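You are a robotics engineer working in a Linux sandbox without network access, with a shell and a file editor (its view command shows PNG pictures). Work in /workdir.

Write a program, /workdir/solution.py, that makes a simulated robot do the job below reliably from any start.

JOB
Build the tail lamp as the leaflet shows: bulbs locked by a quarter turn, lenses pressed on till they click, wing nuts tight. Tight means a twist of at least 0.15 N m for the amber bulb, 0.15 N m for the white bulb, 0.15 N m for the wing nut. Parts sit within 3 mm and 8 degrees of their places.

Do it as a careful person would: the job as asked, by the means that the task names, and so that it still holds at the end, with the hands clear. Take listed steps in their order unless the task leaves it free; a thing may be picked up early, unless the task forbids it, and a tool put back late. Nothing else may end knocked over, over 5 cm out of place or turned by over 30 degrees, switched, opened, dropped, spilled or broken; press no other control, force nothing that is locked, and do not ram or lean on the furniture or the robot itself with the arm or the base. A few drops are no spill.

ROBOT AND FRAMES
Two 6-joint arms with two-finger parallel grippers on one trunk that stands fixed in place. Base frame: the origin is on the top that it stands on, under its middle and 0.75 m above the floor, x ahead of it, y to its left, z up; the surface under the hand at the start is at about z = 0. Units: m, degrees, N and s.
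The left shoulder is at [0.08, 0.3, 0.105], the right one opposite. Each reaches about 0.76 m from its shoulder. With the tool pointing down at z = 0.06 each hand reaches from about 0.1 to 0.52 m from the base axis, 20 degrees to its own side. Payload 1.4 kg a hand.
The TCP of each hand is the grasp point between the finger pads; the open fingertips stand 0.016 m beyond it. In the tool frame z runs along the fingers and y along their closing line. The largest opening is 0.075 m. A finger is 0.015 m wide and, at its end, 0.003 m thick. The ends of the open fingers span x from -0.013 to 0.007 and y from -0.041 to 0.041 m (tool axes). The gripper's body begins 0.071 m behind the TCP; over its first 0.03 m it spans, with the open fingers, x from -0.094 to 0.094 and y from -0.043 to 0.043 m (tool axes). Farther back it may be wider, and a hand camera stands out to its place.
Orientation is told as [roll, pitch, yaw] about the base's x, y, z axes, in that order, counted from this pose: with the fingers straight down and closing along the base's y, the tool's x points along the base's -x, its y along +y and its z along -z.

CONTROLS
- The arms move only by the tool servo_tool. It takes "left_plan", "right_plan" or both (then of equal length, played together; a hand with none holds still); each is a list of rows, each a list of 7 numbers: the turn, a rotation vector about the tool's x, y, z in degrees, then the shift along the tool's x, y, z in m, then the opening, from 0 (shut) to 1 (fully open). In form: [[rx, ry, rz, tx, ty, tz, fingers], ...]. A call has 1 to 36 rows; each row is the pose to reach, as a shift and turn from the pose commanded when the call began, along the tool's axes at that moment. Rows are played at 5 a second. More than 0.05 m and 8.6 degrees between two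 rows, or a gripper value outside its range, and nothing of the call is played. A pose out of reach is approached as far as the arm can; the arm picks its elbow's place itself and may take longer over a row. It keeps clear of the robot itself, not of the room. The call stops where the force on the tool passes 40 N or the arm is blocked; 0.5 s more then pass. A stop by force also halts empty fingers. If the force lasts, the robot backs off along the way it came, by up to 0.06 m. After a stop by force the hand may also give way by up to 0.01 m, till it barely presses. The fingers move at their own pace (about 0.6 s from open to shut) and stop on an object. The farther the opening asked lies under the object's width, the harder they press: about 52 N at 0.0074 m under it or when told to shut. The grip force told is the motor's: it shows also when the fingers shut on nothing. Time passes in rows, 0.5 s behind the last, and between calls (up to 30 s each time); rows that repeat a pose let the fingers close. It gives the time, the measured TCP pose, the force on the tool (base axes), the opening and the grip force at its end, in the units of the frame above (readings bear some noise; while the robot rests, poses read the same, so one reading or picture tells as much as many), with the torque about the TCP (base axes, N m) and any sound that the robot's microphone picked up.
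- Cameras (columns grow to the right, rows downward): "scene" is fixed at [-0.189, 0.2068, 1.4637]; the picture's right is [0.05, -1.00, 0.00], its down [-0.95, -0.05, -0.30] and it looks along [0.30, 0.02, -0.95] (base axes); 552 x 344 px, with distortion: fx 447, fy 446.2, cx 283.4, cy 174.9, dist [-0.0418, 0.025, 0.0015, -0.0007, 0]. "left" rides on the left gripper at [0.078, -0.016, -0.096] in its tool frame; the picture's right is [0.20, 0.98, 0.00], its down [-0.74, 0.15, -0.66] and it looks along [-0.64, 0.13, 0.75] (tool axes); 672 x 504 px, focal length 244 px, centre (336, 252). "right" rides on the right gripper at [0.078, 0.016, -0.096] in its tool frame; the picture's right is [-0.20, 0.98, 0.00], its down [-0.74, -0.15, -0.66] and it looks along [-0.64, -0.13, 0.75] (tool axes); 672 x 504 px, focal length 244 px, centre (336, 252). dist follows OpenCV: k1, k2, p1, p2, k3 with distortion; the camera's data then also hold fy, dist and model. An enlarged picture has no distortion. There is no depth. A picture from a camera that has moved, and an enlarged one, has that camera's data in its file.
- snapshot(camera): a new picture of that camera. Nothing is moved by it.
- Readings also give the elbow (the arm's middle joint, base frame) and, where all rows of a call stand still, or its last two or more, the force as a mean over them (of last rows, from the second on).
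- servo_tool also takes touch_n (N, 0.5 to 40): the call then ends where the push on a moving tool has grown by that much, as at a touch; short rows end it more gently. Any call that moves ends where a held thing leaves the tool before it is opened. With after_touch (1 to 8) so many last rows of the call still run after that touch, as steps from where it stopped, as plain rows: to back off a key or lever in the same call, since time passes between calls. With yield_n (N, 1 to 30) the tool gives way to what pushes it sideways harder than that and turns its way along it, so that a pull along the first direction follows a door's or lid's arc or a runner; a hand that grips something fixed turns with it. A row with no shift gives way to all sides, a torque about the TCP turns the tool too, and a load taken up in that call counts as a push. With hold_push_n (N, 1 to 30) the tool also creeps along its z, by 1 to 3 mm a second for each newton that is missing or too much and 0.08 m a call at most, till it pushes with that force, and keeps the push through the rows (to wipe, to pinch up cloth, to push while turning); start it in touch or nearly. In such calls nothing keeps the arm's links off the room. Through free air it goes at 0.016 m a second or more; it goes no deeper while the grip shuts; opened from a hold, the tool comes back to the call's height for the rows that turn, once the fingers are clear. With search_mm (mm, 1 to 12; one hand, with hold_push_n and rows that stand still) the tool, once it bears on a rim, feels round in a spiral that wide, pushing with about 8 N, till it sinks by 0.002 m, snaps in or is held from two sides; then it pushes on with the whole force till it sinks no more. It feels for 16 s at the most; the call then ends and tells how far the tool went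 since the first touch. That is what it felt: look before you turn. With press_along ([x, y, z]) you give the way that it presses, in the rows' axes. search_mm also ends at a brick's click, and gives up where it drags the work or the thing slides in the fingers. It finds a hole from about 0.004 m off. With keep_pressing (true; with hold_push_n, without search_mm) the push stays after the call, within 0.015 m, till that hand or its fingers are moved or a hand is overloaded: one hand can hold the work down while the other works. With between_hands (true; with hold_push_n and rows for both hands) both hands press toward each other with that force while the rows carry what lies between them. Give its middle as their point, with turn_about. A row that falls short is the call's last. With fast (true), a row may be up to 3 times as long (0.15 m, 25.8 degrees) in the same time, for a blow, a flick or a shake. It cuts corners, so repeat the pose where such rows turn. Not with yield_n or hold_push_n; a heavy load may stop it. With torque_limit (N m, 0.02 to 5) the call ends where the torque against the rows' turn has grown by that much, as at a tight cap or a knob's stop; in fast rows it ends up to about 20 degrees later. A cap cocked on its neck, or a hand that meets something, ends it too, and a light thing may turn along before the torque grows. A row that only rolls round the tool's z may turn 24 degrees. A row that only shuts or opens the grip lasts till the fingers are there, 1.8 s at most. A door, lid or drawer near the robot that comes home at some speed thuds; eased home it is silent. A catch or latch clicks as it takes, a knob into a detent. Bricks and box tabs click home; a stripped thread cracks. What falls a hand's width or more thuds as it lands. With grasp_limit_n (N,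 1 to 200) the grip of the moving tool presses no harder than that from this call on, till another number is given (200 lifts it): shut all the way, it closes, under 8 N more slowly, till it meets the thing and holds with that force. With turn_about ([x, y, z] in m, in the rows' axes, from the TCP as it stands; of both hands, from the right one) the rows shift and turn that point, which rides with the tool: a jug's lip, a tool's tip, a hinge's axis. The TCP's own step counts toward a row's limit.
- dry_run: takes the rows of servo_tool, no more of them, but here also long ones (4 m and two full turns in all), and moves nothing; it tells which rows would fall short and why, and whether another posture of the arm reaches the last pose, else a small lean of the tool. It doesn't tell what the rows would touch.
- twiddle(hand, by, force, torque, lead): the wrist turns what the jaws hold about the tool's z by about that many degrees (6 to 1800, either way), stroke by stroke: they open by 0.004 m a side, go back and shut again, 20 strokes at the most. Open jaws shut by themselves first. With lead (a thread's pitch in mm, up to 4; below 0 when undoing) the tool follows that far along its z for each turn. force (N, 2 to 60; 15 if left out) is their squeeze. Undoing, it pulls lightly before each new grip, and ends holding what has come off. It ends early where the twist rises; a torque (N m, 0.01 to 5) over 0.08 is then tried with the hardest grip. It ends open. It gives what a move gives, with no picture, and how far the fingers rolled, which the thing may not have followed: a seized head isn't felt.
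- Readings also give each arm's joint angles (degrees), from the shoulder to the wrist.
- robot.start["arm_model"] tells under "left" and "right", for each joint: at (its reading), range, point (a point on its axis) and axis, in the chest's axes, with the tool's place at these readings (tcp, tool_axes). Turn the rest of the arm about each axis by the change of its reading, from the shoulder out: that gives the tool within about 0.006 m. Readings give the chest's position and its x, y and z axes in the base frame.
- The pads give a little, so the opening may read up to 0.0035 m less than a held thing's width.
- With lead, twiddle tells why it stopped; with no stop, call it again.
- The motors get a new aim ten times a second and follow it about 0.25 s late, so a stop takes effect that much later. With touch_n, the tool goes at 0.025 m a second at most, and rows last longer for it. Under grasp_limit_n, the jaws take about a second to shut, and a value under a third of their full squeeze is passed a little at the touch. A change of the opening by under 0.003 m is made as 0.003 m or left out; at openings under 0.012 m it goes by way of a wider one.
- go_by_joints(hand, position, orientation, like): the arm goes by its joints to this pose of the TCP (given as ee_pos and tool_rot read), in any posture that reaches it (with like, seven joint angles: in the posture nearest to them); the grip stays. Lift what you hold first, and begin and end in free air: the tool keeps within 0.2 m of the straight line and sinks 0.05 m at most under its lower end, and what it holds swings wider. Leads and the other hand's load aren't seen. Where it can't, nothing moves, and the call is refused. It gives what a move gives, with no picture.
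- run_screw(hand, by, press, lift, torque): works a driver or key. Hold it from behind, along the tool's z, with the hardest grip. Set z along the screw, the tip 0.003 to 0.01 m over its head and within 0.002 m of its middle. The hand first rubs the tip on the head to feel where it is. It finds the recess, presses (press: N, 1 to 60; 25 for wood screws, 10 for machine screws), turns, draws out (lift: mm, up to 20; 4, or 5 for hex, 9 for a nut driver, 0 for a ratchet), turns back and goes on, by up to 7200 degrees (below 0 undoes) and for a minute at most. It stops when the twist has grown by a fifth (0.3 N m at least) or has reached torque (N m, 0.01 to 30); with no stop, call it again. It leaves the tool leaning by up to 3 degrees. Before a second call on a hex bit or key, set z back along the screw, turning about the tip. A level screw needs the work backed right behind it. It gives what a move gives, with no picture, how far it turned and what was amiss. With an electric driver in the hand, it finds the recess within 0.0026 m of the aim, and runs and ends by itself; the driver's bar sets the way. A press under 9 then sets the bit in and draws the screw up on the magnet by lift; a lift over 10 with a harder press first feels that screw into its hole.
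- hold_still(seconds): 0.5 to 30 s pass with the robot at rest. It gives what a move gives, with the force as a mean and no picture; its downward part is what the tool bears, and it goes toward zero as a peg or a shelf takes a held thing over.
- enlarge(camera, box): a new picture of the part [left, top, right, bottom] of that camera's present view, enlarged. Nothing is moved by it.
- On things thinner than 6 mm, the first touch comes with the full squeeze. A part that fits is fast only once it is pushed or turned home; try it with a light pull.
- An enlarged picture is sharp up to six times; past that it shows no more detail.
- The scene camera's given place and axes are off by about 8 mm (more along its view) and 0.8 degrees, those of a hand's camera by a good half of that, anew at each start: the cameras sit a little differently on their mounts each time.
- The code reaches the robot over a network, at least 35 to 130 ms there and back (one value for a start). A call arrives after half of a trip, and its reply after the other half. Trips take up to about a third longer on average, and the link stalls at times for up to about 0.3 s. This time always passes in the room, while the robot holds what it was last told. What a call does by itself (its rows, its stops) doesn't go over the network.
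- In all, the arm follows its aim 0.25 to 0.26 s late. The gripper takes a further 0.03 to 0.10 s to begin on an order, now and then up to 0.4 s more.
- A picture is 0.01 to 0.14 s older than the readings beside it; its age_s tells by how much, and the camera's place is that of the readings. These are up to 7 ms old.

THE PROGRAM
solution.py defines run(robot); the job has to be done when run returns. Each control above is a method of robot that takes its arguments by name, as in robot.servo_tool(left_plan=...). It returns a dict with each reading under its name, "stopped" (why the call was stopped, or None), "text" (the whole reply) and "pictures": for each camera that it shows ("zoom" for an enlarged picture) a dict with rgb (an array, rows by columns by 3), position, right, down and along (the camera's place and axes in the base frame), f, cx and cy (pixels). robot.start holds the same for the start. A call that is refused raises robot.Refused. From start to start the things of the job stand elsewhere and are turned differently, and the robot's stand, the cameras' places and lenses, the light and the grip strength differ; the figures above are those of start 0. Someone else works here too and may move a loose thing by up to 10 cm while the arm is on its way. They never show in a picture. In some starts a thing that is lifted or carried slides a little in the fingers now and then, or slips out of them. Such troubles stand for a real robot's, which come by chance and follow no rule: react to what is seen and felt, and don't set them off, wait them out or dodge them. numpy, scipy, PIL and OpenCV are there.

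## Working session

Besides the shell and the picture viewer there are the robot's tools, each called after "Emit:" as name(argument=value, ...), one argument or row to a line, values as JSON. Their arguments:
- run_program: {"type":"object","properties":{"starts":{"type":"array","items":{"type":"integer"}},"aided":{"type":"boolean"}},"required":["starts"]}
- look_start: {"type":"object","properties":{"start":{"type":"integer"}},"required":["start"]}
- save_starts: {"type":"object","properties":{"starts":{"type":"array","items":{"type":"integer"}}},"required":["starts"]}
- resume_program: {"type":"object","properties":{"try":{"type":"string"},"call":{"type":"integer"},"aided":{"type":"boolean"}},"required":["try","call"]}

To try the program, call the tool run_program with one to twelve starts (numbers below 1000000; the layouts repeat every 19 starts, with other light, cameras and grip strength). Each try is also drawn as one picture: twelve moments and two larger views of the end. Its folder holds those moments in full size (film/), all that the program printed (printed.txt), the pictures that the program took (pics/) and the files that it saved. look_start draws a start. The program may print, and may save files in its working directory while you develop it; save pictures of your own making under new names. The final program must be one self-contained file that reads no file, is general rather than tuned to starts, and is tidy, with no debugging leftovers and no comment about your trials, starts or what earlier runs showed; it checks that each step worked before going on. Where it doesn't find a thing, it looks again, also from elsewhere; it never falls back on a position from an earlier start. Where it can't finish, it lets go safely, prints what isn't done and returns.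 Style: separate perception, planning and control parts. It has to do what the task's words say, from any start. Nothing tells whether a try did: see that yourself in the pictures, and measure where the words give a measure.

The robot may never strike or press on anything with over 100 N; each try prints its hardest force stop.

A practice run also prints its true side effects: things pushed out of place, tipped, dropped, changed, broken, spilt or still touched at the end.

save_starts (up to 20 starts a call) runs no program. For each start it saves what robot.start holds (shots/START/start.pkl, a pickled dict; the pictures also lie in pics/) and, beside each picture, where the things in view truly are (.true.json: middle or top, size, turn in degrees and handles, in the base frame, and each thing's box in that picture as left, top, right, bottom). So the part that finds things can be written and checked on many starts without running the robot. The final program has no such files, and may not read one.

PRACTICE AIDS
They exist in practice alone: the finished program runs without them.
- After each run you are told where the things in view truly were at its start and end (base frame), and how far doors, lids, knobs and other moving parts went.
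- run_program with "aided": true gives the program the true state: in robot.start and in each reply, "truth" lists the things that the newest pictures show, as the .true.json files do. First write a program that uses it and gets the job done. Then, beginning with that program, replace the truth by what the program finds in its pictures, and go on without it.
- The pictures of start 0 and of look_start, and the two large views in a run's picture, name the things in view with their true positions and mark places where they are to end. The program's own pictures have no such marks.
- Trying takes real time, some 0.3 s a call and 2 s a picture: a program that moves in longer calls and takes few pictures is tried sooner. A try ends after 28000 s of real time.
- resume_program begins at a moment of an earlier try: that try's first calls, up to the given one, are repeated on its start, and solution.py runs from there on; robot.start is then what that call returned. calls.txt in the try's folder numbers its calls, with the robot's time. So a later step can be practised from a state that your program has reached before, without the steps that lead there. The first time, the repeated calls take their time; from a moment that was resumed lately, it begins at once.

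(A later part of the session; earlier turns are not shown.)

```bash
cd /workdir && cat src/o_fitter.py src/z_job.py
```

```text
# ======================================================================================
# Control: setting parts in, pressing them home and turning them tight
# ======================================================================================

class Fitter:
    """Works at the housing. Every step is measured against the housing itself."""

    FLEX = 0.17 * MM
    PECKS = MM * np.array([(0, 0, 0), (0, 0, 0), (1.2, 0, 0), (-1.2, 0, 0), (0, 1.2, 0), (0, -1.2, 0)])
    PITCH = {NUT: 1 * MM, AMBER_BULB: 4 * MM, WHITE_BULB: 4 * MM}
    STIFF, TIGHT = 0.25, 0.42

    def __init__(self, planner, eyes, hands):
        self.planner, self.eyes, self.hands = planner, eyes, hands

    def sight(self, arm, y):
        self.eyes.anchor(arm, self.eyes.view(arm, np.array((0, 0.6 * y, FLOOR)), 0.13))
        if arm.load:
            self.eyes.measure_load(arm)

    @staticmethod
    def height(arm, force=0.0):
        """How high the load's underside is; under a push the arm bends and reads too low."""
        return (arm.tool @ arm.load.pose)[2, 3] + Fitter.FLEX * force

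    def line_up(self, arm, seat, mouth):
        """Holds the load just over a pose, so that it gets there when the shoulder alone lowers it."""
        def over(height):
            slope = arm.jacobian(arm.load.pose[:3, 3])[:, 1]
            return nudged(mouth, slope / slope[5] * height) @ inv(arm.load.pose)

        arm.glide(over(0.004), 0.008, rest=2)
        for _ in range(3):
            self.sight(arm, seat.y)
            before = arm.reading
            arm.settle(over(0.003), arm.load.pose[:3, 3], heading=seat.heading)
            if arm.reading is before:
                break

    def goes_in(self, arm, seat):
        point, inside = arm.load.pose[:3, 3], max(seat.mouth - 0.0035, (seat.mouth + seat.rest) / 2)
        self.hands.sink(arm, 0.007, point)
        for force in (3, 6, 10):
            self.hands.push(arm, force, point, 0.4)
            if self.height(arm, force) < inside:
                return True
        return False

    def set_in(self, arm, seat, yaw):
        """Brings the load down into its seat; where it catches, it is lifted, measured again and tried a little aside."""
        load = arm.load
        self.hands.travel_to(arm, flat(0, seat.y, yaw, seat.approach) @ inv(load.pose))
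        self.sight(arm, seat.y)
        arm.glide(flat(0, seat.y, yaw, seat.approach - 0.002) @ inv(load.pose), 0.008)
        for peck in self.PECKS:
            self.line_up(arm, seat, shifted(flat(0, seat.y, yaw, seat.mouth), peck))
            if self.goes_in(arm, seat):
                if self.height(arm) > seat.rest + 0.002:
                    arm.glide(shifted(arm.tool, EZ * (seat.rest + MM - self.height(arm))), 0.006, learn=False)
                return
            arm.relax()
            self.hands.rise(arm, 0.01)
        raise Trouble(f"the {seat.kind.name} would not go in")

    def leave(self, arm, seat):
        """Lets go of the load in its seat and lifts the hand off."""
        part = arm.load.part
        arm.relax()
        self.hands.let_go(arm, seat.release)
        part.pose = flat(0, seat.y, yaw_of(part.pose), seat.rest)
        self.hands.rise(arm, Planner.HOVER)

    def snaps_home(self, arm, point):
        before = arm.snaps
        for force in (8, 14, 20, 26, 32):
            self.hands.push(arm, force, point, 0.6)
            if arm.snaps > before:
                return True
        return False

    def touch_down(self, part, at, opening, yaws):
        """Brings the fingertips of whichever hand suits best just over a point of a part."""
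        axes = [tool_axes(yaw * DEG, lean * DEG) for yaw in yaws for lean in (0, 10, 20, 30)]
        arm, tool = self.planner.stance([pose(at + EZ * 0.004 - R[:, 2] * FINGERTIP, R) for R in axes], opening)
        arm.opening = opening
        self.hands.travel_to(arm, shifted(tool, EZ * Planner.LIFT))
        self.sight(arm, at[1])
        arm.glide(tool, 0.008)
        return arm

    def press_seal(self, part):
        """Presses the seal's two cross bars down with the open fingers."""
        arm = self.touch_down(part, EZ * (part.pose[2, 3] + 0.003), 0.059, (0, 180))
        for force in (5, 12, 20):
            self.hands.push(arm, force, EZ * FINGERTIP)
        arm.relax()
        self.hands.rise(arm, Planner.HOVER)
        return arm

    def press_lens(self, part):
        """Presses on a lens with the fingertips till it clicks."""
        arm = self.touch_down(part, part.pose[:3, 3] + EZ * 0.052, 0.02, range(0, 360, 30))
        snapped = self.snaps_home(arm, EZ * FINGERTIP)
        arm.relax()
        self.hands.rise(arm, 0.02)
        if not snapped:
            raise Trouble(f"the {part.kind.name} did not click")
        return arm

    def stroke(self, part, seat, wanted):
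        """Turns a part clockwise in one grip; gives the arm, and whether the part has become tight."""
        arm, tools = self.planner.stroke(part, wanted)
        grasp, planned = part.kind.turning_grasps[0], part.pose
        arm.opening = grasp.opening
        self.hands.travel_to(arm, shifted(tools[0], EZ * Planner.LIFT))
        self.eyes.anchor(arm, self.eyes.view(arm, part.pose[:3, 3], 0.08))
        if part.kind.folds and abs(self.eyes.measure_heading(arm, part)) > 14 * DEG:
            return arm, False
        arm.glide(tools[0], 0.008)
        arm.settle(tools[0], tolerance=1.5 * MM, heading=3 * DEG, tries=2)
        self.hands.close_on(arm, part, grasp, 30)
        start, lead = arm.tool, self.PITCH[part.kind] / (2 * np.pi)
        path = [shifted(tool, (start - tools[0])[:3, 3] - EZ * (MM + lead * Planner.STEP * k)) for k, tool in enumerate(tools)]
        try:
            arm.follow(arm.joints_for(np.array(path[1:])), learn=False, torque_limit=self.STIFF)
            stiff = arm.torque[2] > self.STIFF
        except Interrupted:
            stiff = True
        tight = stiff and self.resists(arm, part)
        turned = (yaw_of(start) - yaw_of(arm.tool) + 0.5) % (2 * np.pi) - 0.5 - (25 if stiff else 8) * DEG
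        part.pose = flat(0, seat.y, yaw_of(planned) - turned, max(seat.home, planned[2, 3] - lead * turned))
        arm.relax()
        arm.grip(grasp.opening)
        self.hands.rise(arm, Planner.LIFT)
        return arm, tight

    def resists(self, arm, part):
        """Whether a gripped part stands against some degrees more with the twist of a tight one."""
        axis, start = pose(part.pose[:3, 3]), arm.tool
        for degrees in (3, 6, 10, 14):
            arm.glide(axis @ flat(0, 0, -degrees * DEG) @ inv(axis) @ start, learn=False, rest=2)
            if arm.torque[2] > self.TIGHT:
                return True
        return False

    def tighten(self, part, seat):
        """Turns a bulb or a nut, stroke by stroke, till it is tight; gives the arm that did it."""
        wanted, strokes = (180 * DEG, 50) if part.kind is NUT else (135 * DEG, 5)
        for _ in range(strokes):
            arm, tight = self.stroke(part, seat, wanted)
            if tight:
                return arm
        raise Trouble(f"the {part.kind.name} does not get tight")


# ======================================================================================
# The job
# ======================================================================================

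class Job:
    PATIENCE = 7

    def __init__(self, robot):
        model, chest = robot.start["arm_model"], np.array(robot.start["chest position"])
        self.calibration = Calibration({side: (chest + model[side]["point"][0]) * (1, 1, 0) for side in SIDES})
        self.bench = Bench()
        self.arms = {side: Arm(robot, side, self.calibration) for side in SIDES}
        self.eyes = Eyes(robot, self.bench, self.calibration)
        self.scout = Scout(self.bench, self.calibration, self.eyes)
        self.planner = Planner(self.bench, self.calibration, self.arms)
        self.hands = Hands(self.arms, self.planner, self.eyes)
        self.fitter = Fitter(self.planner, self.eyes, self.hands)
        self.to_do = list(SEATS)

    # ---- looking

    def shoot(self, arm):
        return self.scout.shoot(arm, self.planner.other(arm))

    def sweep(self, lean=15 * DEG):
        """Wide pictures of the whole table from both hands."""
        for arm in self.arms.values():
            arm.opening = FULL_OPENING
            self.hands.move(arm, perch(0, 0.17, 0.195, lean))
        return [self.shoot(arm) for arm in self.arms.values() for _ in self.hands.sweep(arm, lean)]

    def glance(self, point):
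        """A wide picture from high over a point, if a hand can get there."""
        for arm in sorted(self.arms.values(), key=lambda arm: norm(arm.foot[:3, 3] - point)
                          - 0.2 * (arm.side in self.hands.working)):
            if self.hands.look_at(arm, point, distances=(0.13, 0.16, 0.2)):
                return [self.shoot(arm)]
        return []

    def survey(self):
        """Finds the housing and all that stands round it, and measures the arms against the housing."""
        shots = [self.shoot(arm) for arm in self.arms.values()] + self.sweep()
        for arm in self.arms.values():
            self.eyes.measure_fingertips(arm)
        if not self.scout.find_housing(shots):
            self.calibration.start_from(np.eye(4))
            shots += self.sweep(30 * DEG)
            if not self.scout.find_housing(shots):
                raise Trouble("the housing was not found")
        self.scout.take_stock(shots)
        for arm in self.arms.values():
            for joints in self.planner.varied_outlooks(arm, EZ * FLOOR, 4):
                self.hands.travel(arm, joints)
                self.eyes.anchor(arm, self.eyes.view(arm))

    def search(self, kind, near):
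        """Looks for a part round where it last was; tells whether it was found."""
        shots = []
        for corner in square(near, 0.05)[[0, 2, 1, 3]]:
            shots += self.glance(np.r_[corner, 0.02])
            if len(shots) > 1 and self.scout.look_for(kind, [self.scout.sight(shot) for shot in shots],
                                                      self.scout.top_near(near, 0.22)):
                return True
        return False

    def search_everywhere(self, kind):
        """Looks over the whole table again, and then from over each part of it."""
        shots = self.sweep()
        self.scout.take_stock(shots)
        for x, y in itertools.product((0.25, 0.45), (-0.5, -0.25, 0, 0.25, 0.5)):
            if not self.bench.loose(kind):
                shots += self.glance(apply(self.calibration.base, (x, y, 0.02)))
        if not self.bench.loose(kind):
            self.scout.take_stock(shots)
        if not self.bench.loose(kind):
            raise Trouble(f"no {kind.name} was found")

    def examine(self, move):
        """Looks closely at a part and its neighbours with the hand that is to move it."""
        arm, part = move.arm, move.part
        if not self.hands.look_at(arm, part.middle, like=arm.joints_for(move.start)):
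            return
        gone = self.scout.review(self.shoot(arm), part.middle)
        if part not in gone and self.eyes.measure(arm, part, 3 * MM, 0.003 / part.kind.reach).score < Eyes.GOOD:
            self.bench.things.remove(part)
            gone.append(part)
        for thing in gone:
            self.search(thing.kind, thing.middle)

    # ---- building

    def install(self, arm, seat, yaw):
        """Sets the load into its seat, makes it fast as its kind needs, and checks it."""
        part = arm.load.part
        self.fitter.set_in(arm, seat, yaw)
        clicks = seat.kind in (AMBER_LENS, RED_LENS, WHITE_LENS)
        clicked = clicks and self.fitter.snaps_home(arm, arm.load.pose[:3, 3])
        self.fitter.leave(arm, seat)
        if seat.kind is SEAL:
            arm = self.fitter.press_seal(part)
        elif seat.kind.turning_grasps:
            arm = self.fitter.tighten(part, seat)
        elif clicks and not clicked:
            arm = self.fitter.press_lens(part)
        part.pose[2, 3] = seat.home
        error = self.eyes.inspect(arm, part)
        if error is None and not (clicks or seat.kind.turning_grasps):
            self.hands.look_at(arm, part.middle)
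            error = self.eyes.inspect(arm, part)
            if error is None:
                raise Trouble(f"the {seat.kind.name} is not seen in its place")
        if error is not None and (norm(error[3:]) > 3 * MM or norm(error[:2]) > 8 * DEG):
            raise Trouble(f"the {seat.kind.name} does not sit in its place")
        part.fitted = True

    def perform(self, move, seat):
        """Makes a move; tells whether that has filled the seat."""
        if isinstance(move, Shove):
            self.hands.shove(move)
            return False
        self.hands.take(move)
        if move.final:
            self.install(move.arm, seat, yaw_of(move.target))
        else:
            self.hands.put_down(move.arm, move.target)
        return move.final

    def recover(self):
        """Gets the hands clear and empty after a failed move, and finds what has fallen from them."""
        for arm in self.arms.values():
            lost = self.hands.back_off(arm) if arm.side in self.hands.working else None
            if lost:
                self.bench.things.remove(lost)
                self.search(lost.kind, lost.middle)
            elif arm.load:
                self.hands.put_down(arm, self.planner.stop_for(arm))

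    def fill(self, seat):
        """Works at a seat, planning anew after every look and move, till a part sits in it."""
        done, failed, examined, shaken = [], [], [], False
        for _ in range(40):
            move = None
            try:
                if shaken:
                    self.recover()
                    examined, shaken = [], False
                if not self.bench.loose(seat.kind):
                    self.search_everywhere(seat.kind)
                move = self.planner.next_move(seat, done, failed)
                if (move.part, move.arm) not in examined:
                    examined.append((move.part, move.arm))
                    self.examine(move)
                elif self.perform(move, seat):
                    return
                else:
                    done, examined = done + [move], []
            except Trouble:
                failed, shaken = failed + [move], True
                if len(failed) >= self.PATIENCE:
                    raise
        raise Trouble(f"the {seat.kind.name} was moved about to no avail")

    def assemble(self):
        while self.to_do:
            self.fill(self.to_do[0])
            self.to_do.pop(0)

    def withdraw(self):
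        """Puts down what a hand still holds and parks both arms."""
        for arm in sorted(self.arms.values(), key=lambda arm: arm.side not in self.hands.working):
            for _ in range(3):
                try:
                    self.hands.back_off(arm)
                    if arm.load:
                        self.hands.put_down(arm, self.planner.stop_for(arm))
                    self.hands.park(arm)
                    break
                except Trouble as trouble:
                    print(f"The {arm.side} arm is not clear yet: {trouble}.")


def run(robot):
    job = Job(robot)
    try:
        job.survey()
        job.assemble()
        print("The tail lamp is built.")
    except Trouble as trouble:
        print(f"Stopped: {trouble}. Not fitted: {', '.join(seat.kind.name for seat in job.to_do)}.")
    finally:
        job.withdraw()
```

```bash
cd /workdir && cat src/f_calibration.py src/g_eyes.py src/i_scout.py
```

```text
# ======================================================================================
# Perception: where the arms, their cameras and the housing truly are
# ======================================================================================

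def weight_torques(q):
    """Rough torques of the arm's own weight on its joints."""
    T, points, axes = chain(q)
    masses = [(points[1:3].mean(0), 1.3, 2), (points[2:4].mean(0), 0.9, 3), (points[4], 0.85, 4),
              (apply(T, (-0.04, 0, -0.09)), 0.7, 6)]
    return sum((np.cross(at - points, -9.81 * mass * EZ) * axes).sum(1) * (np.arange(6) < carried_by)
               for at, mass, carried_by in masses)


class Calibration:
    """Estimates the errors of both arms and the robot's place in the housing's frame.

    An arm has 20 unknowns: joint offsets, sag per N m, the tilt of its foot and a step of its camera mount.
    The last three unknowns are the x, y and yaw of the robot's base.
    """

    OFFSET, SAG, TILT, CAMERA = slice(0, 6), slice(6, 12), slice(12, 14), slice(14, 20)
    USUAL = np.r_[np.zeros(6), np.array([0, 0.03, 0.01, 0.42, 0.4, 0]) * DEG, 0, -0.9 * DEG, np.zeros(6)]
    SPREAD = np.r_[np.array([1.5, 1.2, 1.2, 1.8, 2.2, 3.0]) * DEG, np.array([0.01, 0.04, 0.05, 0.15, 0.2, 0.01]) * DEG,
                   0.3 * DEG, 0.6 * DEG, [0.4 * DEG] * 3, [4.5 * MM] * 3]
    PLAY = np.array([0.35, 0.05, 0.03, 0.05, 0.12, 0.11])
    SCATTER = np.r_[[0.15 * DEG] * 3, [0.7 * MM] * 3]

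    def __init__(self, feet):
        self.feet = feet
        self.prior = np.r_[self.USUAL, self.USUAL, np.zeros(3)]
        self.spread = np.r_[self.SPREAD, self.SPREAD, 0.015, 0.015, 3 * DEG]
        self.x = self.prior.copy()
        self.covariance = np.diag(self.spread ** 2)
        self.sightings, self.fingertips = [], {}

    @staticmethod
    def span(side):
        return slice(20 * SIDES.index(side), 20 * SIDES.index(side) + 20)

    def of(self, side, part):
        return self.x[self.span(side)][part]

    @property
    def base(self):
        return flat(*self.x[40:])

    def start_from(self, base):
        self.sightings = []
        self.prior[40:] = *base[:2, 3], yaw_of(base)
        self.x = self.prior.copy()
        self.solve()

    def foot(self, side):
        return self.base @ pose(self.feet[side], rot(np.r_[self.of(side, self.TILT), 0]))

    def fixed_blocks(self):
        """The robot's trunk and the feet of its arms."""
        return ([piece.placed(self.base) for piece in ROBOT_BLOCKS]
                + [piece.placed(self.foot(side)) for side in SIDES for piece in FOOT_BLOCKS])

    def mount(self, side):
        return nudged(MOUNT[side], self.of(side, self.CAMERA))

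    def joint_error(self, side, q):
        return self.of(side, self.OFFSET) + self.of(side, self.SAG) * weight_torques(q)

    def true_joints(self, side, reading, aim):
        return reading + self.joint_error(side, reading) - self.PLAY * np.clip(aim - reading, -1.2 * DEG, 1.2 * DEG)

    def camera(self, side, reading, aim):
        """The camera's pose and its steps per unknown."""
        q, foot, mount = self.true_joints(side, reading, aim), self.foot(side), self.mount(side)
        tool = foot @ chain(q)[0]
        camera = tool @ mount
        joints = np.kron(np.eye(2), foot[:3, :3]) @ jacobian(q, mount[:3, 3])
        level = self.base[:3, :2].T
        tilts = np.c_[level, np.cross(level, camera[:3, 3] - foot[:3, 3])].T
        J = np.zeros((6, len(self.x)))
        J[:, self.span(side)] = np.c_[joints, joints * weight_torques(reading), tilts, np.kron(np.eye(2), tool[:3, :3])]
        J[3, 40] = J[4, 41] = 1
        J[:, 42] = np.r_[EZ, np.cross(EZ, camera[:3, 3] - self.base[:3, 3])]
        return camera, J

    def doubt(self, side, reading, aim):
        """The steps by which the camera may be off."""
        J = self.camera(side, reading, aim)[1]
        return np.linalg.cholesky(J @ self.covariance @ J.T + np.diag(2 * self.SCATTER) ** 2)

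    def add_sighting(self, side, reading, aim, camera, information):
        """Takes in a camera pose that was measured against the housing."""
        covariance = np.linalg.inv(information + np.eye(6)) + np.diag(self.SCATTER ** 2)
        self.sightings.append((side, reading, aim, camera, np.linalg.inv(covariance)))
        self.solve()

    def add_fingertips(self, side, mount, information):
        """Takes in a camera mount that was measured against the fingers."""
        floor = np.diag(np.r_[[0.3 * DEG] * 3, [0.3 * MM] * 3] ** 2)
        self.fingertips[side] = mount, np.linalg.inv(np.linalg.inv(information + np.eye(6)) + floor)
        self.solve()

    def residuals(self):
        for side, reading, aim, seen, weight in self.sightings:
            camera, J = self.camera(side, reading, aim)
            yield difference(seen, camera), J, weight
        for side, (mount, weight) in self.fingertips.items():
            J = np.zeros((6, len(self.x)))
            J[:, self.span(side)][:, self.CAMERA] = np.eye(6)
            yield difference(mount, self.mount(side)), J, weight

    def solve(self):
        for robust in (False, True, True) if len(self.sightings) < 20 else (True,):
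            A, b = np.diag(self.spread ** -2.0), (self.prior - self.x) / self.spread ** 2
            for error, J, weight in self.residuals():
                weight = weight / (1 + robust * error @ weight @ error / 25)
                A += J.T @ weight @ J
                b += J.T @ weight @ error
            self.covariance = np.linalg.inv(A)
            self.x += self.covariance @ b


# ======================================================================================
# Perception: measuring with the hand cameras
# ======================================================================================

class Eyes:
    """Takes pictures and measures the housing and the parts in them."""

    SIZE, FOCAL = np.array([672, 504]), 244.0
    GOOD = 0.45

    def __init__(self, robot, bench, calibration):
        self.robot, self.bench, self.calibration = robot, bench, calibration

    def view(self, arm, around=None, reach=0.06):
        """A picture; with a point to look at, an enlarged one of what lies within reach of it."""
        mount = self.calibration.mount(arm.side)
        camera = arm.tool @ mount
        local = None if around is None else apply(inv(camera), around)
        if local is None or local[2] < reach:
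            picture = self.robot.snapshot(camera=arm.side)["pictures"][arm.side]
        else:
            half = np.clip(reach / local[2] * self.FOCAL * 4 / 3, 57, self.SIZE[0] / 2) * np.array([1, 0.75])
            centre = np.clip(local[:2] / local[2] * self.FOCAL + self.SIZE / 2, half, self.SIZE - half)
            box = np.round(np.r_[centre - half, centre + half]).astype(int).tolist()
            picture = self.robot.enlarge(camera=arm.side, box=box)["pictures"]["zoom"]
        return View(picture, camera, [(inv(mount) @ T, solids) for T, solids in gripper_scene(arm.width)])

    def scene(self, arm, *without):
        if arm.load:
            arm.load.part.pose = arm.tool @ arm.load.pose
        return self.bench.scene(*without)

    def measure_fingertips(self, arm):
        """Finds the camera's mount from the outline of the open fingers."""
        view = self.view(arm, apply(arm.tool, EZ * 0.004), 0.045)
        view.gripper = []
        tool = arm.tool
        fingers = [Solid(apply(T, solid.points), "finger", solid.traced)
                   for T, solids in gripper_scene(arm.width) for solid in solids]
        fit = fit_outline([view], tool, fingers, self.scene(arm), freedom(0.3 * DEG, 4 * MM), view.pose[:3, 3])
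        if fit.score > self.GOOD:
            turn = np.kron(np.eye(2), tool[:3, :3])
            self.calibration.add_fingertips(arm.side, inv(fit.pose) @ view.pose, turn.T @ fit.information @ turn)
        return fit

    def correct(self, arm, view, camera, information):
        """Takes in a measured camera pose: the calibration learns from it and the rest is corrected."""
        view.pose = camera
        self.calibration.add_sighting(arm.side, arm.reading, arm.aim, camera, information)
        arm.correction = camera @ inv(self.calibration.camera(arm.side, arm.reading, arm.aim)[0])

    def anchor(self, arm, view, least=GOOD):
        """Measures the camera against the housing."""
        housing, steps = self.bench.housing, 1.3 * self.calibration.doubt(arm.side, arm.reading, arm.aim)
        fit = fit_outline([view], housing.pose, HOUSING, self.scene(arm, housing), steps, view.pose[:3, 3])
        if fit.score > least and fit.count * fit.score > 50:
            self.correct(arm, view, inv(fit.pose) @ view.pose, fit.information)
            return fit
        return None

    def fit_part(self, arm, view, part, T, steps, **options):
        return fit_outline([view], T, part.kind.looks(T), self.scene(arm, part), steps, apply(T, part.kind.middle),
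                           **options)

    def measure(self, arm, part, shift, turn):
        """Measures a part at rest near where it is thought to be; its height and tilt tell about the camera."""
        view, middle = self.view(arm, part.middle, max(0.04, 1.1 * part.kind.reach + 3 * shift)), part.middle
        to_part = lever(middle - view.pose[:3, 3])
        doubt = 1.3 * norm(to_part @ self.calibration.doubt(arm.side, arm.reading, arm.aim))
        spins = bool(part.kind.folds or tilt_of(part.pose) > 30 * DEG)
        fit = self.fit_part(arm, view, part, part.pose, freedom((*doubt[:2], turn * spins), (shift, shift, doubt[5])))
        if fit.score > self.GOOD:
            level, known = [2, 3, 4], fit.information
            part.pose = nudged(pose(middle), fit.step * np.isin(range(6), level)) @ pose(-middle) @ part.pose
            known = known - known[:, level] @ np.linalg.solve(known[level][:, level] + np.eye(3), known[level])
            self.correct(arm, view, part.pose @ inv(fit.pose) @ view.pose, to_part.T @ known @ to_part / 2)
        return fit

    def measure_load(self, arm):
        """Measures how the part sits in the fingers: first near where it was gripped, then as if it had slid."""
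        load, tool, kind = arm.load, arm.tool, arm.load.part.kind
        view = self.view(arm, apply(tool @ load.pose, kind.middle), max(0.04, 1.2 * kind.reach))
        fits = [self.fit_part(arm, view, load.part, tool @ load.gripped, np.c_[
            freedom((square, turn, square), (shift, 0.3 * MM, shift), tool[:3, :3]), np.r_[0, 0, 0, EZ * slide]])
            for square, turn, shift, slide in (((0.4 + (not kind.folds)) * DEG, 0.7 * DEG, 0.6 * MM, 0.1 * MM),
                                               ((0.4 + (not kind.folds)) * DEG, 4 * DEG, 1.5 * MM, 3 * MM))]
        slid = int(fits[1].score > max(fits[0].score + 0.15, self.GOOD))
        if fits[slid].score > self.GOOD:
            load.pose = inv(tool) @ fits[slid].pose
        if slid:
            load.gripped = load.pose
        return fits[slid]

    def measure_heading(self, arm, part):
        """Measures how a part on its stud is turned; gives by how much that differs from what was thought."""
        view = self.view(arm, part.middle, 0.04)
        fit = self.fit_part(arm, view, part, part.pose, freedom((0, 0, 9 * DEG), (0.7 * MM, 0.7 * MM, MM)))
        turn = fit.step[2] * (fit.score > self.GOOD)
        part.pose = part.pose @ flat(0, 0, turn)
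        return turn

    def inspect(self, arm, part):
        """How far a part in the housing is from where it is thought to be, as a step; None if it is not seen there."""
        self.anchor(arm, self.view(arm, np.array((0, 0.6 * part.middle[1], FLOOR)), 0.13))
        view = self.view(arm, part.middle, max(0.04, 1.2 * part.kind.reach))
        turn = 1.5 * MM / part.kind.reach
        fit = self.fit_part(arm, view, part, part.pose, freedom((turn, turn, turn * bool(part.kind.folds)), 1.5 * MM))
        return difference(fit.pose, part.pose) if fit.score > self.GOOD else None


# ======================================================================================
# Perception: what stands on the table
# ======================================================================================

# The plainest things are looked for first, since what is found no longer misleads the search for the rest.
STOCK = [GUARD, HOLDER, SEAL_REST, SEAL, LEAFLET, AMBER_LENS, RED_LENS, WHITE_LENS, REFLECTOR, REFLECTOR, REFLECTOR,
         AMBER_BULB, WHITE_BULB, WHITE_BULB, NUT, NUT]


@dataclass(eq=False)
class Shot:
    """A wide picture, and the two arms as they stood."""
    arm: object
    other: object
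    view: View


class Scout:
    """Finds the housing, the other things and the unknown clutter in wide pictures, and finds things again."""

    FINE, COARSE = 0.003, 0.006
    GONE, FOUND, SURE = 0.35, 0.55, 0.75

    def __init__(self, bench, calibration, eyes):
        self.bench, self.calibration, self.eyes = bench, calibration, eyes
        self.table = {}

    def shoot(self, arm, other):
        return Shot(copy.copy(arm), copy.copy(other), self.eyes.view(arm))

    def aim(self, shots):
        for shot in shots:
            shot.view.pose = self.calibration.camera(shot.arm.side, shot.arm.reading, shot.arm.aim)[0]

    def sight(self, shot):
        blocks = self.calibration.fixed_blocks() + arm_blocks(shot.other) + arm_blocks(shot.arm)[:1]
        return Sight(shot.view, self.table[shot.arm.side], [(np.eye(4), [piece.solid() for piece in blocks])])

    def surroundings(self):
        return apply(self.calibration.base, [(-0.1, -0.85, 0), (0.85, -0.85, 0), (0.85, 0.85, 0), (-0.1, 0.85, 0)])[:, :2]

    def top_near(self, point, reach):
        corners = cv2.intersectConvexConvex(np.float32(self.bench.top), np.float32(square(point, reach)))[1]
        return square(point, reach) if corners is None or len(corners) < 3 else corners[:, 0].astype(float)

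    def find_housing(self, shots):
        """Sets the world's frame on the housing, with its cable toward -y; tells whether it was found."""
        self.calibration.start_from(np.eye(4))
        self.aim(shots)
        self.table = {side: table_shade([shot.view for shot in shots if shot.arm.side == side]) for side in SIDES}
        sights, guesses = [self.sight(shot) for shot in shots], []
        top = Chart(sights, [], self.surroundings(), self.COARSE).table_top()
        for _ in range(3):
            guesses.append(Chart(sights, [(T, HOUSING) for T in guesses], top, self.COARSE).find(LAMP)[1])
        for guess in guesses:
            if self.calibrate(shots, inv(guess)):
                chart = Chart(sights, [], square((0, 0), 0.005), self.FINE, 0.2)
                as_it_is, turned = (chart.match(CABLE, np.eye(4), [yaw])[0] for yaw in (0, np.pi))
                return as_it_is >= turned or self.calibrate(shots, flat(0, 0, np.pi) @ self.calibration.base)
        return False

    def calibrate(self, shots, base):
        """Measures the housing in each shot, the clearest first; tells whether enough of them showed it."""
        self.calibration.start_from(base)
        left = list(shots)
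        for least in (self.SURE, self.SURE, self.FOUND):
            self.aim(left)
            shown = [(len(Outline(shot.view, np.eye(4), HOUSING, [], 5).points), shot) for shot in left]
            for count, shot in sorted(shown, key=lambda entry: -entry[0]):
                self.aim([shot])
                if count > 60 and self.eyes.anchor(copy.copy(shot.arm), shot.view, least):
                    left.remove(shot)
        self.aim(shots)
        return len(shots) - len(left) >= 4

    def confirm(self, sights, thing):
        """Fits a thing in the sights that show it best and moves it there; gives how well it fits."""
        kind, middle, solids, scene = thing.kind, thing.middle, thing.kind.looks(thing.pose), self.bench.scene(thing)
        merits = np.array([sight.merit(thing.pose, solids, scene) for sight in sights])
        shift = 3.5 * MM + kind.reach / 60
        steps = freedom((0, 0, min(0.008 / kind.reach, kind.period(thing.pose))), (shift, shift, 0))
        fits = [fit_outline([sights[index].view], thing.pose, solids, scene, steps, middle)
                for index in np.argsort(-merits)[:4] if merits[index] > 0]
        good = [fit for fit in fits if fit.score > self.FOUND]
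        if good:
            step = np.average([fit.step for fit in good], 0, [(fit.count * fit.score) ** 2 for fit in good])
            thing.pose = nudged(pose(middle), step) @ pose(-middle) @ thing.pose
        scores = sorted(fit.score * min(1, fit.count / 12) for fit in fits)[-2:]
        return np.mean(scores) if scores else 0.0

    def look_for(self, kind, sights, corners):
        """Adds the best further thing of a kind that the sights show between the corners, if there is one."""
        cell, tried = self.COARSE if kind is LEAFLET else self.FINE, []
        while len(tried) < 4 and not (tried and tried[-1][0] > self.SURE):
            scene = self.bench.scene() + [(thing.pose, kind.looks(thing.pose)) for _, thing in tried]
            match, T = Chart(sights, scene, corners, cell, min(kind.reach, 0.1)).find(kind)
            if match < 0.1:
                break
            thing = Thing(kind, T)
            tried.append((self.confirm(sights, thing), thing))
        score, thing = max(tried, key=lambda entry: entry[0], default=(0, None))
        if score < (self.SURE if kind is LEAFLET else self.FOUND):
            return None
        self.bench.things.append(thing)
        return thing

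    def review(self, shot, point):
        """Measures the things round a point anew; takes those off the bench that are gone, and gives them."""
        self.eyes.anchor(shot.arm, shot.view, self.SURE)
        sight, gone = self.sight(shot), []
        for thing in self.bench.things[1:]:
            near = not thing.fitted and thing.kind is not LEAFLET and norm(thing.middle - point) < 0.22
            if near and sight.merit(thing.pose, thing.kind.looks(thing.pose), self.bench.scene(thing)) > 6:
                if self.confirm([sight], thing) < self.GONE and thing.kind.grasps:
                    gone.append(thing)
        self.bench.things = [thing for thing in self.bench.things if thing not in gone]
        return gone

    def missing(self):
        left = list(STOCK)
        for thing in self.bench.things:
            if thing.kind in left:
                left.remove(thing.kind)
        return left

    def take_stock(self, shots):
        """Finds all that is not yet known, and keeps the rest of what is not bare table as clutter."""
        sights = [self.sight(shot) for shot in shots]
        if self.bench.top is None:
            self.bench.top = Chart(sights, self.bench.scene(), self.surroundings(), self.COARSE).table_top()
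        for kind in [LEAFLET] + STOCK:
            if kind in self.missing():
                self.look_for(kind, sights, self.bench.top if kind.grasps else self.top_near((0, 0), 0.36))
        self.bench.clutter = self.patches(Chart(sights, self.bench.scene(), self.bench.top, self.FINE, 0.05)) + self.walls()

    def patches(self, chart):
        places = np.dstack([chart.low + chart.cell * np.indices(chart.shape).transpose(1, 2, 0), np.zeros(chart.shape)])
        known = [piece.placed(thing.pose) for thing in self.bench.things for piece in thing.kind.blocks]
        cells = np.min([piece.distance(places) for piece in known + self.calibration.fixed_blocks()], 0) > 0.02
        found = [Patch(chart.within == 0, chart.low, chart.cell, 0.05)]
        for seen_at, height in ((0.006, 0.025), (0.03, 0.06), (0.06, 0.1), (0.1, 0.27)):
            cells &= (chart.layer(seen_at)[1:].sum(0) > 0.7) & (chart.within > 0)
            cells = cv2.morphologyEx(cells.astype(np.uint8), cv2.MORPH_OPEN, np.ones((3, 3), np.uint8)) > 0
            if cells.any():
                found.append(Patch(cells, chart.low, chart.cell, height))
        return found

    def walls(self):
        """Beyond the long far edges of the table there may be a wall."""
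        found = []
        for a, b in zip(self.bench.top, np.roll(self.bench.top, -1, 0)):
            edge = flat(*(a + b) / 2, np.arctan2(a[0] - b[0], b[1] - a[1]))
            if norm(b - a) > 0.3 and edge[:3, 0] @ self.calibration.base[:3, 0] > 0.5:
                found.append(block(0.2, 1.5, 0, 1.0, 0.21).placed(edge))
        return found
```

```bash
cd /workdir && cat src/e_outline.py && cat exp/h.py mk.py
```

```text
# ======================================================================================
# Perception: fitting the outlines of solids to pictures
# ======================================================================================

def shade(rgb):
    """Colour measures whose differences hardly depend on exposure or colour cast."""
    log = np.log(np.asarray(rgb, np.float32) + 12)
    return np.stack([2 * (log[..., 0] - log[..., 1]), log[..., 2] - log[..., 1], 0.35 * log[..., 1]], -1)


SHADES = shade(list(COLOURS.values()))
MODEL_ERROR = 0.05 * MM


class View:
    """A picture, the pose of its camera (x right, y down, z along) and the gripper's solids in it."""

    def __init__(self, picture, camera, gripper=()):
        self.rgb = np.asarray(picture["rgb"], np.float32)
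        self.focal = picture["f"]
        self.centre = np.array([picture["cx"], picture["cy"]], float) - 0.5
        self.size = np.array(self.rgb.shape[1::-1])
        self.pose = camera
        self.gripper = gripper

    def project(self, points):
        """Pixels and depths of points."""
        local = (points - self.pose[:3, 3]) @ self.pose[:3, :3]
        return local[..., :2] / np.maximum(local[..., 2:], 0.005) * self.focal + self.centre, local[..., 2]

    def rays(self, pixels):
        """Directions of pixels, scaled to a depth of one."""
        slope = (np.asarray(pixels, float) - self.centre) / self.focal
        return slope @ self.pose[:3, :2].T + self.pose[:3, 2]

    def on_level(self, pixels, height=0.0):
        rays = self.rays(pixels)
        return self.pose[:3, 3] + rays * ((height - self.pose[2, 3]) / np.minimum(rays[..., 2:], -1e-3))

    def contains(self, pixels, margin=0):
        return ((pixels >= margin) & (pixels <= self.size - 1 - margin)).all(-1)

    def near_things(self):
        return [(self.pose @ T, solids) for T, solids in self.gripper]

    def cast(self, pixels, scene):
        """Depth, material and place in the scene's list of what each pixel shows first."""
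        rays, origin = self.rays(pixels), self.pose[:3, 3]
        down = rays[:, 2] < -0.05
        depth = np.where(down, -origin[2] / np.minimum(rays[:, 2], -0.05), 10.0)
        material = np.where(down, MATERIAL["table"], MATERIAL["unknown"])
        owner = np.full(len(rays), -1)
        square = (rays * rays).sum(1)
        for index, (T, solids) in enumerate(scene):
            start, local = (origin - T[:3, 3]) @ T[:3, :3], rays @ T[:3, :3]
            for solid in solids:
                to = solid.centre - start
                near = np.flatnonzero(to @ to - (local @ to) ** 2 / square < solid.radius ** 2)
                if len(near):
                    found = solid.depth_along(start, local[near])
                    first = found < depth[near] + (owner[near] < 0) * 0.02
                    hit = near[first]
                    depth[hit], material[hit], owner[hit] = found[first], solid.material, index
        return depth, material, owner

    def paint(self, image, T, solid, value, grow):
        """Writes a value into the pixels that a solid covers, and some more round them."""
        points = apply(T, solid.points)
        depth = self.project(points)[1] - 0.015
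        front, behind = depth > 0, depth <= 0
        if front.any():
            share = depth[front, None] / (depth[front, None] - depth[behind])
            cuts = points[front, None] + share[..., None] * (points[behind] - points[front, None])
            pixels = self.project(np.vstack([points[front], cuts.reshape(-1, 3)]))[0]
            hull = np.round(cv2.convexHull(pixels.astype(np.float32))).astype(np.int32)
            cv2.fillConvexPoly(image, hull, value)
            cv2.polylines(image, [hull], True, value, 2 * grow - 1)

    def cover(self, scene, grow):
        mask = np.zeros(self.rgb.shape[:2], np.uint8)
        for T, solids in scene:
            for solid in solids:
                self.paint(mask, T, solid, 1, grow)
        return mask > 0

    def sample(self, image, pixels):
        at = pixels.astype(np.float32)
        return cv2.remap(image, at[..., 0], at[..., 1], cv2.INTER_LINEAR, borderMode=cv2.BORDER_REPLICATE)


class Outline:
    """Points on the visible outline of a body, with the change of colour expected across each."""

    MARGIN = 1.5

    def __init__(self, view, T, solids, scene, spacing):
        self.view = view
        pieces = [self.round_solid(view, T, solid, index, spacing) for index, solid in enumerate(solids)
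                  if solid.traced]
        table = np.vstack([np.zeros((0, 13))] + pieces)
        table = table[view.contains(table[:, 3:5], 4)]
        everything = [(T, solids)] + list(scene) + view.near_things()
        across = self.MARGIN * table[:, 5:7]
        depth, material, owner = (found.reshape(2, -1) for found in view.cast(
            np.vstack([table[:, 3:5] - across, table[:, 3:5] + across]), everything))
        contrast = SHADES[material[1]] - SHADES[material[0]]
        rim = np.array([isinstance(solid, Rim) for solid in solids])[table[:, 9].astype(int)]
        silhouette = ((owner[0] == 0) & (material[0] == table[:, 8]) & (depth[0] > table[:, 7] - 0.012)
                      & (depth[1] > table[:, 7] + np.where(owner[1] == 0, 0.0025, -0.004))
                      & ((norm(contrast) > 0.15) | np.isin(material[1], VARIED)))
        unhidden = ((owner == 0) & np.isin(material, VARIED)) | (depth > table[:, 7] - 0.004)
        keep = np.where(rim, unhidden.all(0), silhouette)
        table, contrast = table[keep], contrast[keep]
        self.points, self.pixels, self.normals, self.depths = table[:, :3], table[:, 3:5], table[:, 5:7], table[:, 7]
        self.solid, self.corners, self.share = table[:, 9].astype(int), table[:, 10:12].astype(int), table[:, 12]
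        self.change = (contrast / np.maximum(norm(contrast), 0.15)[:, None] ** 2).astype(np.float32)
        self.varied = (rim | np.isin(material, VARIED).any(0))[keep]

    @staticmethod
    def round_solid(view, T, solid, index, spacing):
        points = apply(T, solid.points)
        pixels, depth = view.project(points)
        if depth.min() < 0.01 or (pixels.max(0) < 0).any() or (pixels.min(0) > view.size).any():
            return np.zeros((0, 13))
        start = cv2.convexHull(pixels.astype(np.float32), returnPoints=False)[:, 0]
        end = np.roll(start, -1)
        edge = pixels[end] - pixels[start]
        length = np.maximum(norm(edge), 1e-6)
        run = np.r_[0, np.cumsum(length)]
        along = np.arange(spacing / 2, run[-1], spacing)
        on = np.searchsorted(run, along) - 1
        if isinstance(solid, Rim):
            shown = ((solid.faces @ T[:3, :3].T * unit(view.pose[:3, 3] - points)).sum(1) > 0.05)[start[on]]
            along, on = along[shown], on[shown]
        a, b, share = start[on], end[on], (along - run[on]) / length[on]
        at = pixels[a] + share[:, None] * edge[on]
        share = share * depth[a] / (share * depth[a] + (1 - share) * depth[b])
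        return np.c_[points[a] + share[:, None] * (points[b] - points[a]), at,
                     edge[on][:, ::-1] * (1, -1) / length[on, None], depth[a] + share * (depth[b] - depth[a]),
                     np.tile((solid.material, index), (len(on), 1)), a, b, share]

    def pull(self):
        """Pixels that each point moves outward per metre that it is shifted along x, y and z."""
        view = self.view
        inward = -(self.normals * (self.pixels - view.centre)).sum(1) / view.focal
        return np.c_[self.normals, inward] @ view.pose[:3, :3].T * (view.focal / self.depths)[:, None]

    def jacobian(self, pivot):
        pull = self.pull()
        return np.c_[np.cross(self.points - pivot, pull), pull]

    def profiles(self, reach):
        """Across each point: how well the colour changes as expected, and how sharp an edge there is.

        Beside metal, print or something unknown, any edge will do.
        """
        width = 2 * reach + 1
        steps = np.arange(-reach - 2, reach + 3)
        pixels = self.pixels[:, None] + steps[None, :, None] * self.normals[:, None]
        along = 1.5 * self.normals[:, None, ::-1] * (1, -1)
        rgb = sum(self.view.sample(self.view.rgb, pixels + k * along) for k in (-1, 0, 1)) / 3

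        def rise(values):
            return (values[:, 3:3 + width] - values[:, 1:1 + width] + values[:, 4:] - values[:, :width]) / 2

        match = np.where(self.varied[:, None], (norm(rise(np.log(rgb + 12))) - 0.06) / 0.4,
                         rise(np.einsum("nsc,nc->ns", shade(rgb), self.change)))
        return np.clip(match, 0, 1), norm(rgb[:, 3:3 + width] - rgb[:, 1:1 + width])

    def edges(self, reach):
        """How far outside each point the picture has its edge, and how far that edge can be trusted."""
        match, sharp = self.profiles(reach)
        steps, rows = np.arange(-reach, reach + 1), np.arange(len(match))
        best = np.clip((match * np.sqrt(sharp) * np.exp(-0.5 * (steps / reach) ** 2)).argmax(1), 2, 2 * reach - 2)
        best += np.stack([sharp[rows, best + k] for k in (-1, 0, 1)], 1).argmax(1) - 1
        before, peak, after = (sharp[rows, best + k] for k in (-1, 0, 1))
        between = np.clip(0.5 * (before - after) / np.minimum(before - 2 * peak + after, -1e-3), -1, 1)
        found = match[rows, best]
        return steps[best] + between, np.clip(2.5 * found, 0, 1) * (found > 0.15)


@dataclass
class Fit:
    """A fitted pose, the step that led to it and what the pictures tell about that step."""
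    pose: np.ndarray
    step: np.ndarray
    information: np.ndarray = field(default_factory=lambda: np.zeros((6, 6)))
    count: int = 0
    score: float = 0.0


def coarse_shift(match, jacobian, reach, spread, random):
    """The parameters that lay the outline on most matching edges, by a narrowing random search."""
    mean, covariance = np.zeros(jacobian.shape[1]), np.eye(jacobian.shape[1]) * spread ** 2
    rows = np.arange(len(match))
    for draws, blur in ((1200, 4), (300, 3), (300, 2), (300, 1.5), (300, 1), (300, 1)):
        soft = cv2.GaussianBlur(match, (0, 0), sigmaX=blur * reach / 30 + 0.3, sigmaY=1e-3)
        soft = np.pad(soft, ((0, 0), (1, 1)))
        trials = random.multivariate_normal(mean, covariance, draws)
        trials[0] = mean
        at = np.clip(np.round(trials @ jacobian.T).astype(int) + reach + 1, 0, 2 * reach + 2)
        best = trials[np.argsort(-soft[rows, at].sum(1))[:25]]
        mean, covariance = best.mean(0), np.atleast_2d(np.cov(best.T)) * 1.5 + np.eye(len(mean)) * spread ** 2 * 1e-4
    return best[0]


def freedom(turn, shift, axes=np.eye(3)):
    """The steps (6 x n) that a fit may take: how far it may turn about and shift along the given axes."""
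    sizes = np.r_[np.broadcast_to(turn, 3), np.broadcast_to(shift, 3)]
    return (np.kron(np.eye(2), axes) * sizes)[:, sizes > 0]


def fit_outline(views, T, solids, scene, steps, pivot=None, reaches=None, tries=3):
    """Moves a body from the pose T, within the given steps about the pivot, till its outline fits the views."""
    best = None
    for seed in range(tries):
        fit = fit_once(views, T, solids, scene, steps, pivot, reaches, np.random.default_rng(seed))
        best = fit if best is None or fit.score > best.score else best
        if best.score > 0.75:
            break
    return best


def fit_once(views, T, solids, scene, steps, pivot, reaches, random):
    pivot = T[:3, 3] if pivot is None else pivot
    x = np.zeros(steps.shape[1])

    def moved():
        return nudged(pose(pivot), steps @ x) @ pose(-pivot) @ T

    def trace(spacing):
        return [outline for outline in (Outline(view, moved(), solids, scene, spacing) for view in views)
                if len(outline.points)]

    if reaches is None:
        doubt = np.hstack([1] + [norm(outline.jacobian(pivot) @ steps) for outline in trace(12)])
        widest = min(2.5 * np.percentile(doubt, 80), 80)
        reaches = [int(widest / 2 ** k) for k in range(4) if widest / 2 ** k >= 9] + [6, 4, 4]
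    for reach in reaches:
        outlines = trace(7 if reach > 8 else 4)
        if sum(len(outline.points) for outline in outlines) < 8:
            return Fit(moved(), steps @ x)
        full = np.vstack([outline.jacobian(pivot + (steps @ x)[3:]) for outline in outlines])
        J = full @ steps
        if reach > 8:
            match = np.vstack([outline.profiles(reach)[0] / (1 + outline.varied[:, None]) for outline in outlines])
            match = match.astype(np.float32)
            x += coarse_shift(match, J, reach, reach / reaches[0], random)
            continue
        offset, trust = np.hstack([outline.edges(reach) for outline in outlines])
        swell = np.hstack([0.2 + MODEL_ERROR * outline.view.focal / outline.depths for outline in outlines])
        J, full, change = np.c_[J, swell], np.c_[full, swell], np.zeros(len(x) + 1)
        for scale in (2.5, 1.5, 1.0, 1.0):
            weight = trust / (1 + ((offset - J @ change) / scale) ** 2) ** 2 / np.sqrt(1 + len(trust) / 20)
            change = np.linalg.solve((J.T * weight) @ J + np.eye(len(change)), (J.T * weight) @ offset - np.r_[x, 0])
        x += change[:-1]
    good = (trust > 0.3) & (np.abs(offset - J @ change) < 1.5)
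    known = (full.T * weight) @ full
    known = known[:6, :6] - np.outer(known[6, :6], known[6, :6]) / (known[6, 6] + 1)
    return Fit(moved(), steps @ x, known, len(good), good.mean())
import pickle,time,io,base64,zlib,traceback,re
np.set_printoptions(precision=2,suppress=True,linewidth=200)
K6=np.array([57.3]*3+[1e3]*3)
OUT=open('out.txt','w')
ALLK={k.name:k for k in STOCK+[LAMP]}
class Tap:
    n=0;clock=0;last=None;use={};truth=[]
    def __init__(s,robot): s.r=robot;s.start=robot.start;s.Refused=robot.Refused
    def __getattr__(s,name):
        f=getattr(s.r,name)
        def call(**kw):
            Tap.n+=1;t=time.time()
            try: r=f(**kw)
            except s.Refused as e: P('   << REFUSED',name,str(e)[:300]);raise
            u=Tap.use.setdefault(name,[0,0,0]);u[0]+=1;u[1]+=time.time()-t;u[2]+=min(30,r.get('clock',Tap.clock)-Tap.clock);Tap.clock=r.get('clock',Tap.clock);Tap.last=r
            if 'truth' in r and name in('snapshot','enlarge'): Tap.truth=r['truth']
            extra=[l for l in r.get('text','').split('\n') if name not in('snapshot','enlarge') and l.strip() and not re.match(r'\s*(left|right|chest|clock|truth)',l)]
            if extra or r.get('stopped'): P('   <<',name,' | '.join(extra)[:300])
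            return r
        return call
def P(*a): print(f'{Tap.n:4d} {Tap.clock:6.1f}',*a,file=OUT,flush=True)
def D6(T,G=np.eye(4)): return difference(T,G)*K6
def _globals():
    g={}
    for k in ALLK.values():
        g['k'+k.name]=k
        for i,gr in enumerate(k.grasps): g[f'g{k.name}{i}']=gr
    for c in(Calibration,Arm,Bench,Thing,Load,Block,Solid,Grasp,Patch): g['c'+c.__name__]=c
    return g
def dump(job,name):
    ids={id(v):k for k,v in _globals().items()};ids[id(job.eyes.robot)]='robot'
    class Pk(pickle.Pickler):
        def persistent_id(s,o): return ids.get(id(o))
    b=io.BytesIO();Pk(b).dump(dict(n=Tap.n,cal=job.calibration.__dict__,bench={k:([(type(c).__name__,{a:(np.float16(x) if a=='aside' else x) for a,x in c.__dict__.items()}) for c in v] if k=='clutter' else v) for k,v in job.bench.__dict__.items()},arms={h:{k:v for k,v in a.__dict__.items() if k!='calibration'} for h,a in job.arms.items()},working=job.hands.working,todo=len(job.to_do),table=job.scout.table))
    open(f'ck_{Tap.n:04d}_{name}.bin','wb').write(zlib.compress(b.getvalue()));P('CHECKPOINT',name)
def restore(job,blob):
    g=_globals();g['robot']=job.eyes.robot
    class Up(pickle.Unpickler):
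        def persistent_load(s,k): return g[k]
    d=Up(io.BytesIO(zlib.decompress(base64.b64decode(blob)))).load();cl=[]
    for n,v in d['bench']['clutter']:
        c=g['c'+n].__new__(g['c'+n]);c.__dict__.update({a:(np.float64(x) if a=='aside' else x) for a,x in v.items()});cl.append(c)
    d['bench']['clutter']=cl
    Tap.n=d['n'];job.calibration.__dict__.update(d['cal']);job.bench.__dict__.update(d['bench']);job.hands.working=d['working'];job.to_do=SEATS[len(SEATS)-d['todo']:];job.scout.table=d['table']
    for h,a in job.arms.items(): a.__dict__.update(d['arms'][h])
REC=[]
def skey(so):
    if so is PALM: return 'PALM'
    for k,f in FINGERS.items():
        if so is f: return f'FINGERS[{k}]'
    for n,k in ALLK.items():
        if so is k.solids: return f'ALLK[{n!r}].solids'
        if so is k.standing_solids: return f'ALLK[{n!r}].standing_solids'
    return '[]'
_fit=fit_outline;DRAW=[False]
def fit_outline(views,T,solids,scene,steps,pivot=None,reaches=None,**kw):
    f=_fit(views,T,solids,scene,steps,pivot,reaches,**kw)
    if DRAW[0]:
        name=next((k.name.replace(' ','_') for k in ALLK.values() if solids is k.solids or solids is k.standing_solids),'other')
        v=views[0];P('     fit',name,f.count,round(f.score,2),f.step*K6)
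        REC.append(dict(n=Tap.n,name=name,cam=v.pose.copy(),f=v.focal,c=v.centre,grip=[(a,skey(b)) for a,b in v.gripper],T=T,solids=skey(solids),scene=[(a,skey(b)) for a,b in scene],steps=steps,pivot=pivot,out=f.pose,score=f.score))
        cv2.imwrite(f'r{Tap.n:04d}.jpg',v.rgb.astype(np.uint8)[...,::-1],[1,94])
    return f
def state(arm,tag=''):
    P('  ST',tag,arm.side[0],'tcp',np.round(arm.tool[:3,3]*1e3,1),'w',round(arm.width*1e3,1),'slack',np.round(arm.slack/DEG,1),'F',arm.force,'T',arm.torque,*(['load',np.round(D6(arm.tool@arm.load.pose),1)] if arm.load else []))
def brief(x):
    if isinstance(x,Arm): return x.side
    if isinstance(x,(Thing,Seat)): return x.kind.name+(str(np.round(x.middle*1e3).astype(int)) if isinstance(x,Thing) else f' y{x.y}')
    if isinstance(x,Kind): return x.name
    if isinstance(x,Hop): return f'HOP {brief(x.part)} {x.arm.side} g{[g is x.grasp for g in x.part.kind.grasps].index(True)} final={x.final} cost {x.cost:.1f} to {np.round(D6(x.target))} q {np.round(x.arm.joints_for(x.start)/DEG)}'
    if isinstance(x,Shove): return f'SHOVE {brief(x.part)} {x.arm.side} {np.round(x.way*1e3)} q {np.round(x.arm.joints_for(x.start)/DEG)}'
    if isinstance(x,(bool,np.bool_,str,int)) or x is None: return str(x)
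    if isinstance(x,(float,np.floating)): return f'{x:.4g}'
    if isinstance(x,np.ndarray) and x.shape==(6,): return str(x*K6)
    if isinstance(x,(tuple,list)) and len(x)<5: return '('+' '.join(map(brief,x))+')'
    return '.'
def trace(cls,*names,st=False,pre=False):
    for name in names:
        def wrap_(f,name=name):
            def g(*a,**k):
                if pre: P('>>',name,*map(brief,a[1:]))
                try: r=f(*a,**k)
                except Trouble as e: P('  !!',name,e);raise
                if not pre or r is not None: P('  ',name,*(map(brief,a[1:]) if not pre and name!='next_move' else ()),'->',brief(r))
                if st: state(a[0] if isinstance(a[0],Arm) else a[1] if isinstance(a[1],Arm) else a[1].arm,name)
                return r
            return g
        setattr(cls,name,wrap_(getattr(cls,name)))
trace(Job,'fill','examine','search','search_everywhere','perform','install','recover',pre=True);trace(Planner,'next_move');trace(Scout,'review','look_for','find_housing');trace(Eyes,'inspect','measure_heading')
trace(Hands,'close_on','come_down','put_down','sink','push','back_off','shove',st=True);trace(Arm,'settle');trace(Fitter,'line_up','goes_in','resists',st=True);trace(Fitter,'stroke','snaps_home','press_seal','press_lens')
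_fill=Job.fill
def fill(job,seat):
    DRAW[0]=True;dump(job,f'seat{len(SEATS)-len(job.to_do)}');_fill(job,seat)
Job.fill=fill
_ts=Scout.take_stock
def take_stock(s,shots):
    d=DRAW[0];DRAW[0]=False;_ts(s,shots);DRAW[0]=d
Scout.take_stock=take_stock
_Job=Job;_run=run
def experiment(job):
    if not CK: job.survey()
    job.assemble();print('BUILT')
def run(robot):
    job=Job(Tap(robot));t0=time.time();c0=time.process_time()
    try:
        if CK: restore(job,CK)
        experiment(job)
    except Trouble as e: P('STOPPED',e);print('STOPPED',e,len(job.to_do))
    except Exception: P(traceback.format_exc());print(traceback.format_exc()[-500:])
    try: job.withdraw()
    except Exception: P(traceback.format_exc())
    P('END real',round(time.time()-t0),'cpu',round(time.process_time()-c0),{k:np.round(v).tolist() for k,v in Tap.use.items()});pickle.dump(REC,open('rec.pkl','wb'))
"""python3 mk.py [exp/x.py] [RUN_startS ckname]: builds the logged program, optionally with a checkpoint."""
import sys,glob,base64,build
ck=None;a=sys.argv[1:];ex=[x for x in a if x.endswith('.py')];a=[x for x in a if x not in ex]
if a:
    f=sorted(glob.glob(glob.glob(f'runs/{a[0]}*')[0]+f'/ck_*{a[1]}.bin'))[-1];print(f);ck=base64.b64encode(open(f,'rb').read()).decode()
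s=build.build('exp/h.py',*ex)+f'\nCK={ck!r}\n'
compile(s,'solution.py','exec');open('solution.py','w').write(s)
```

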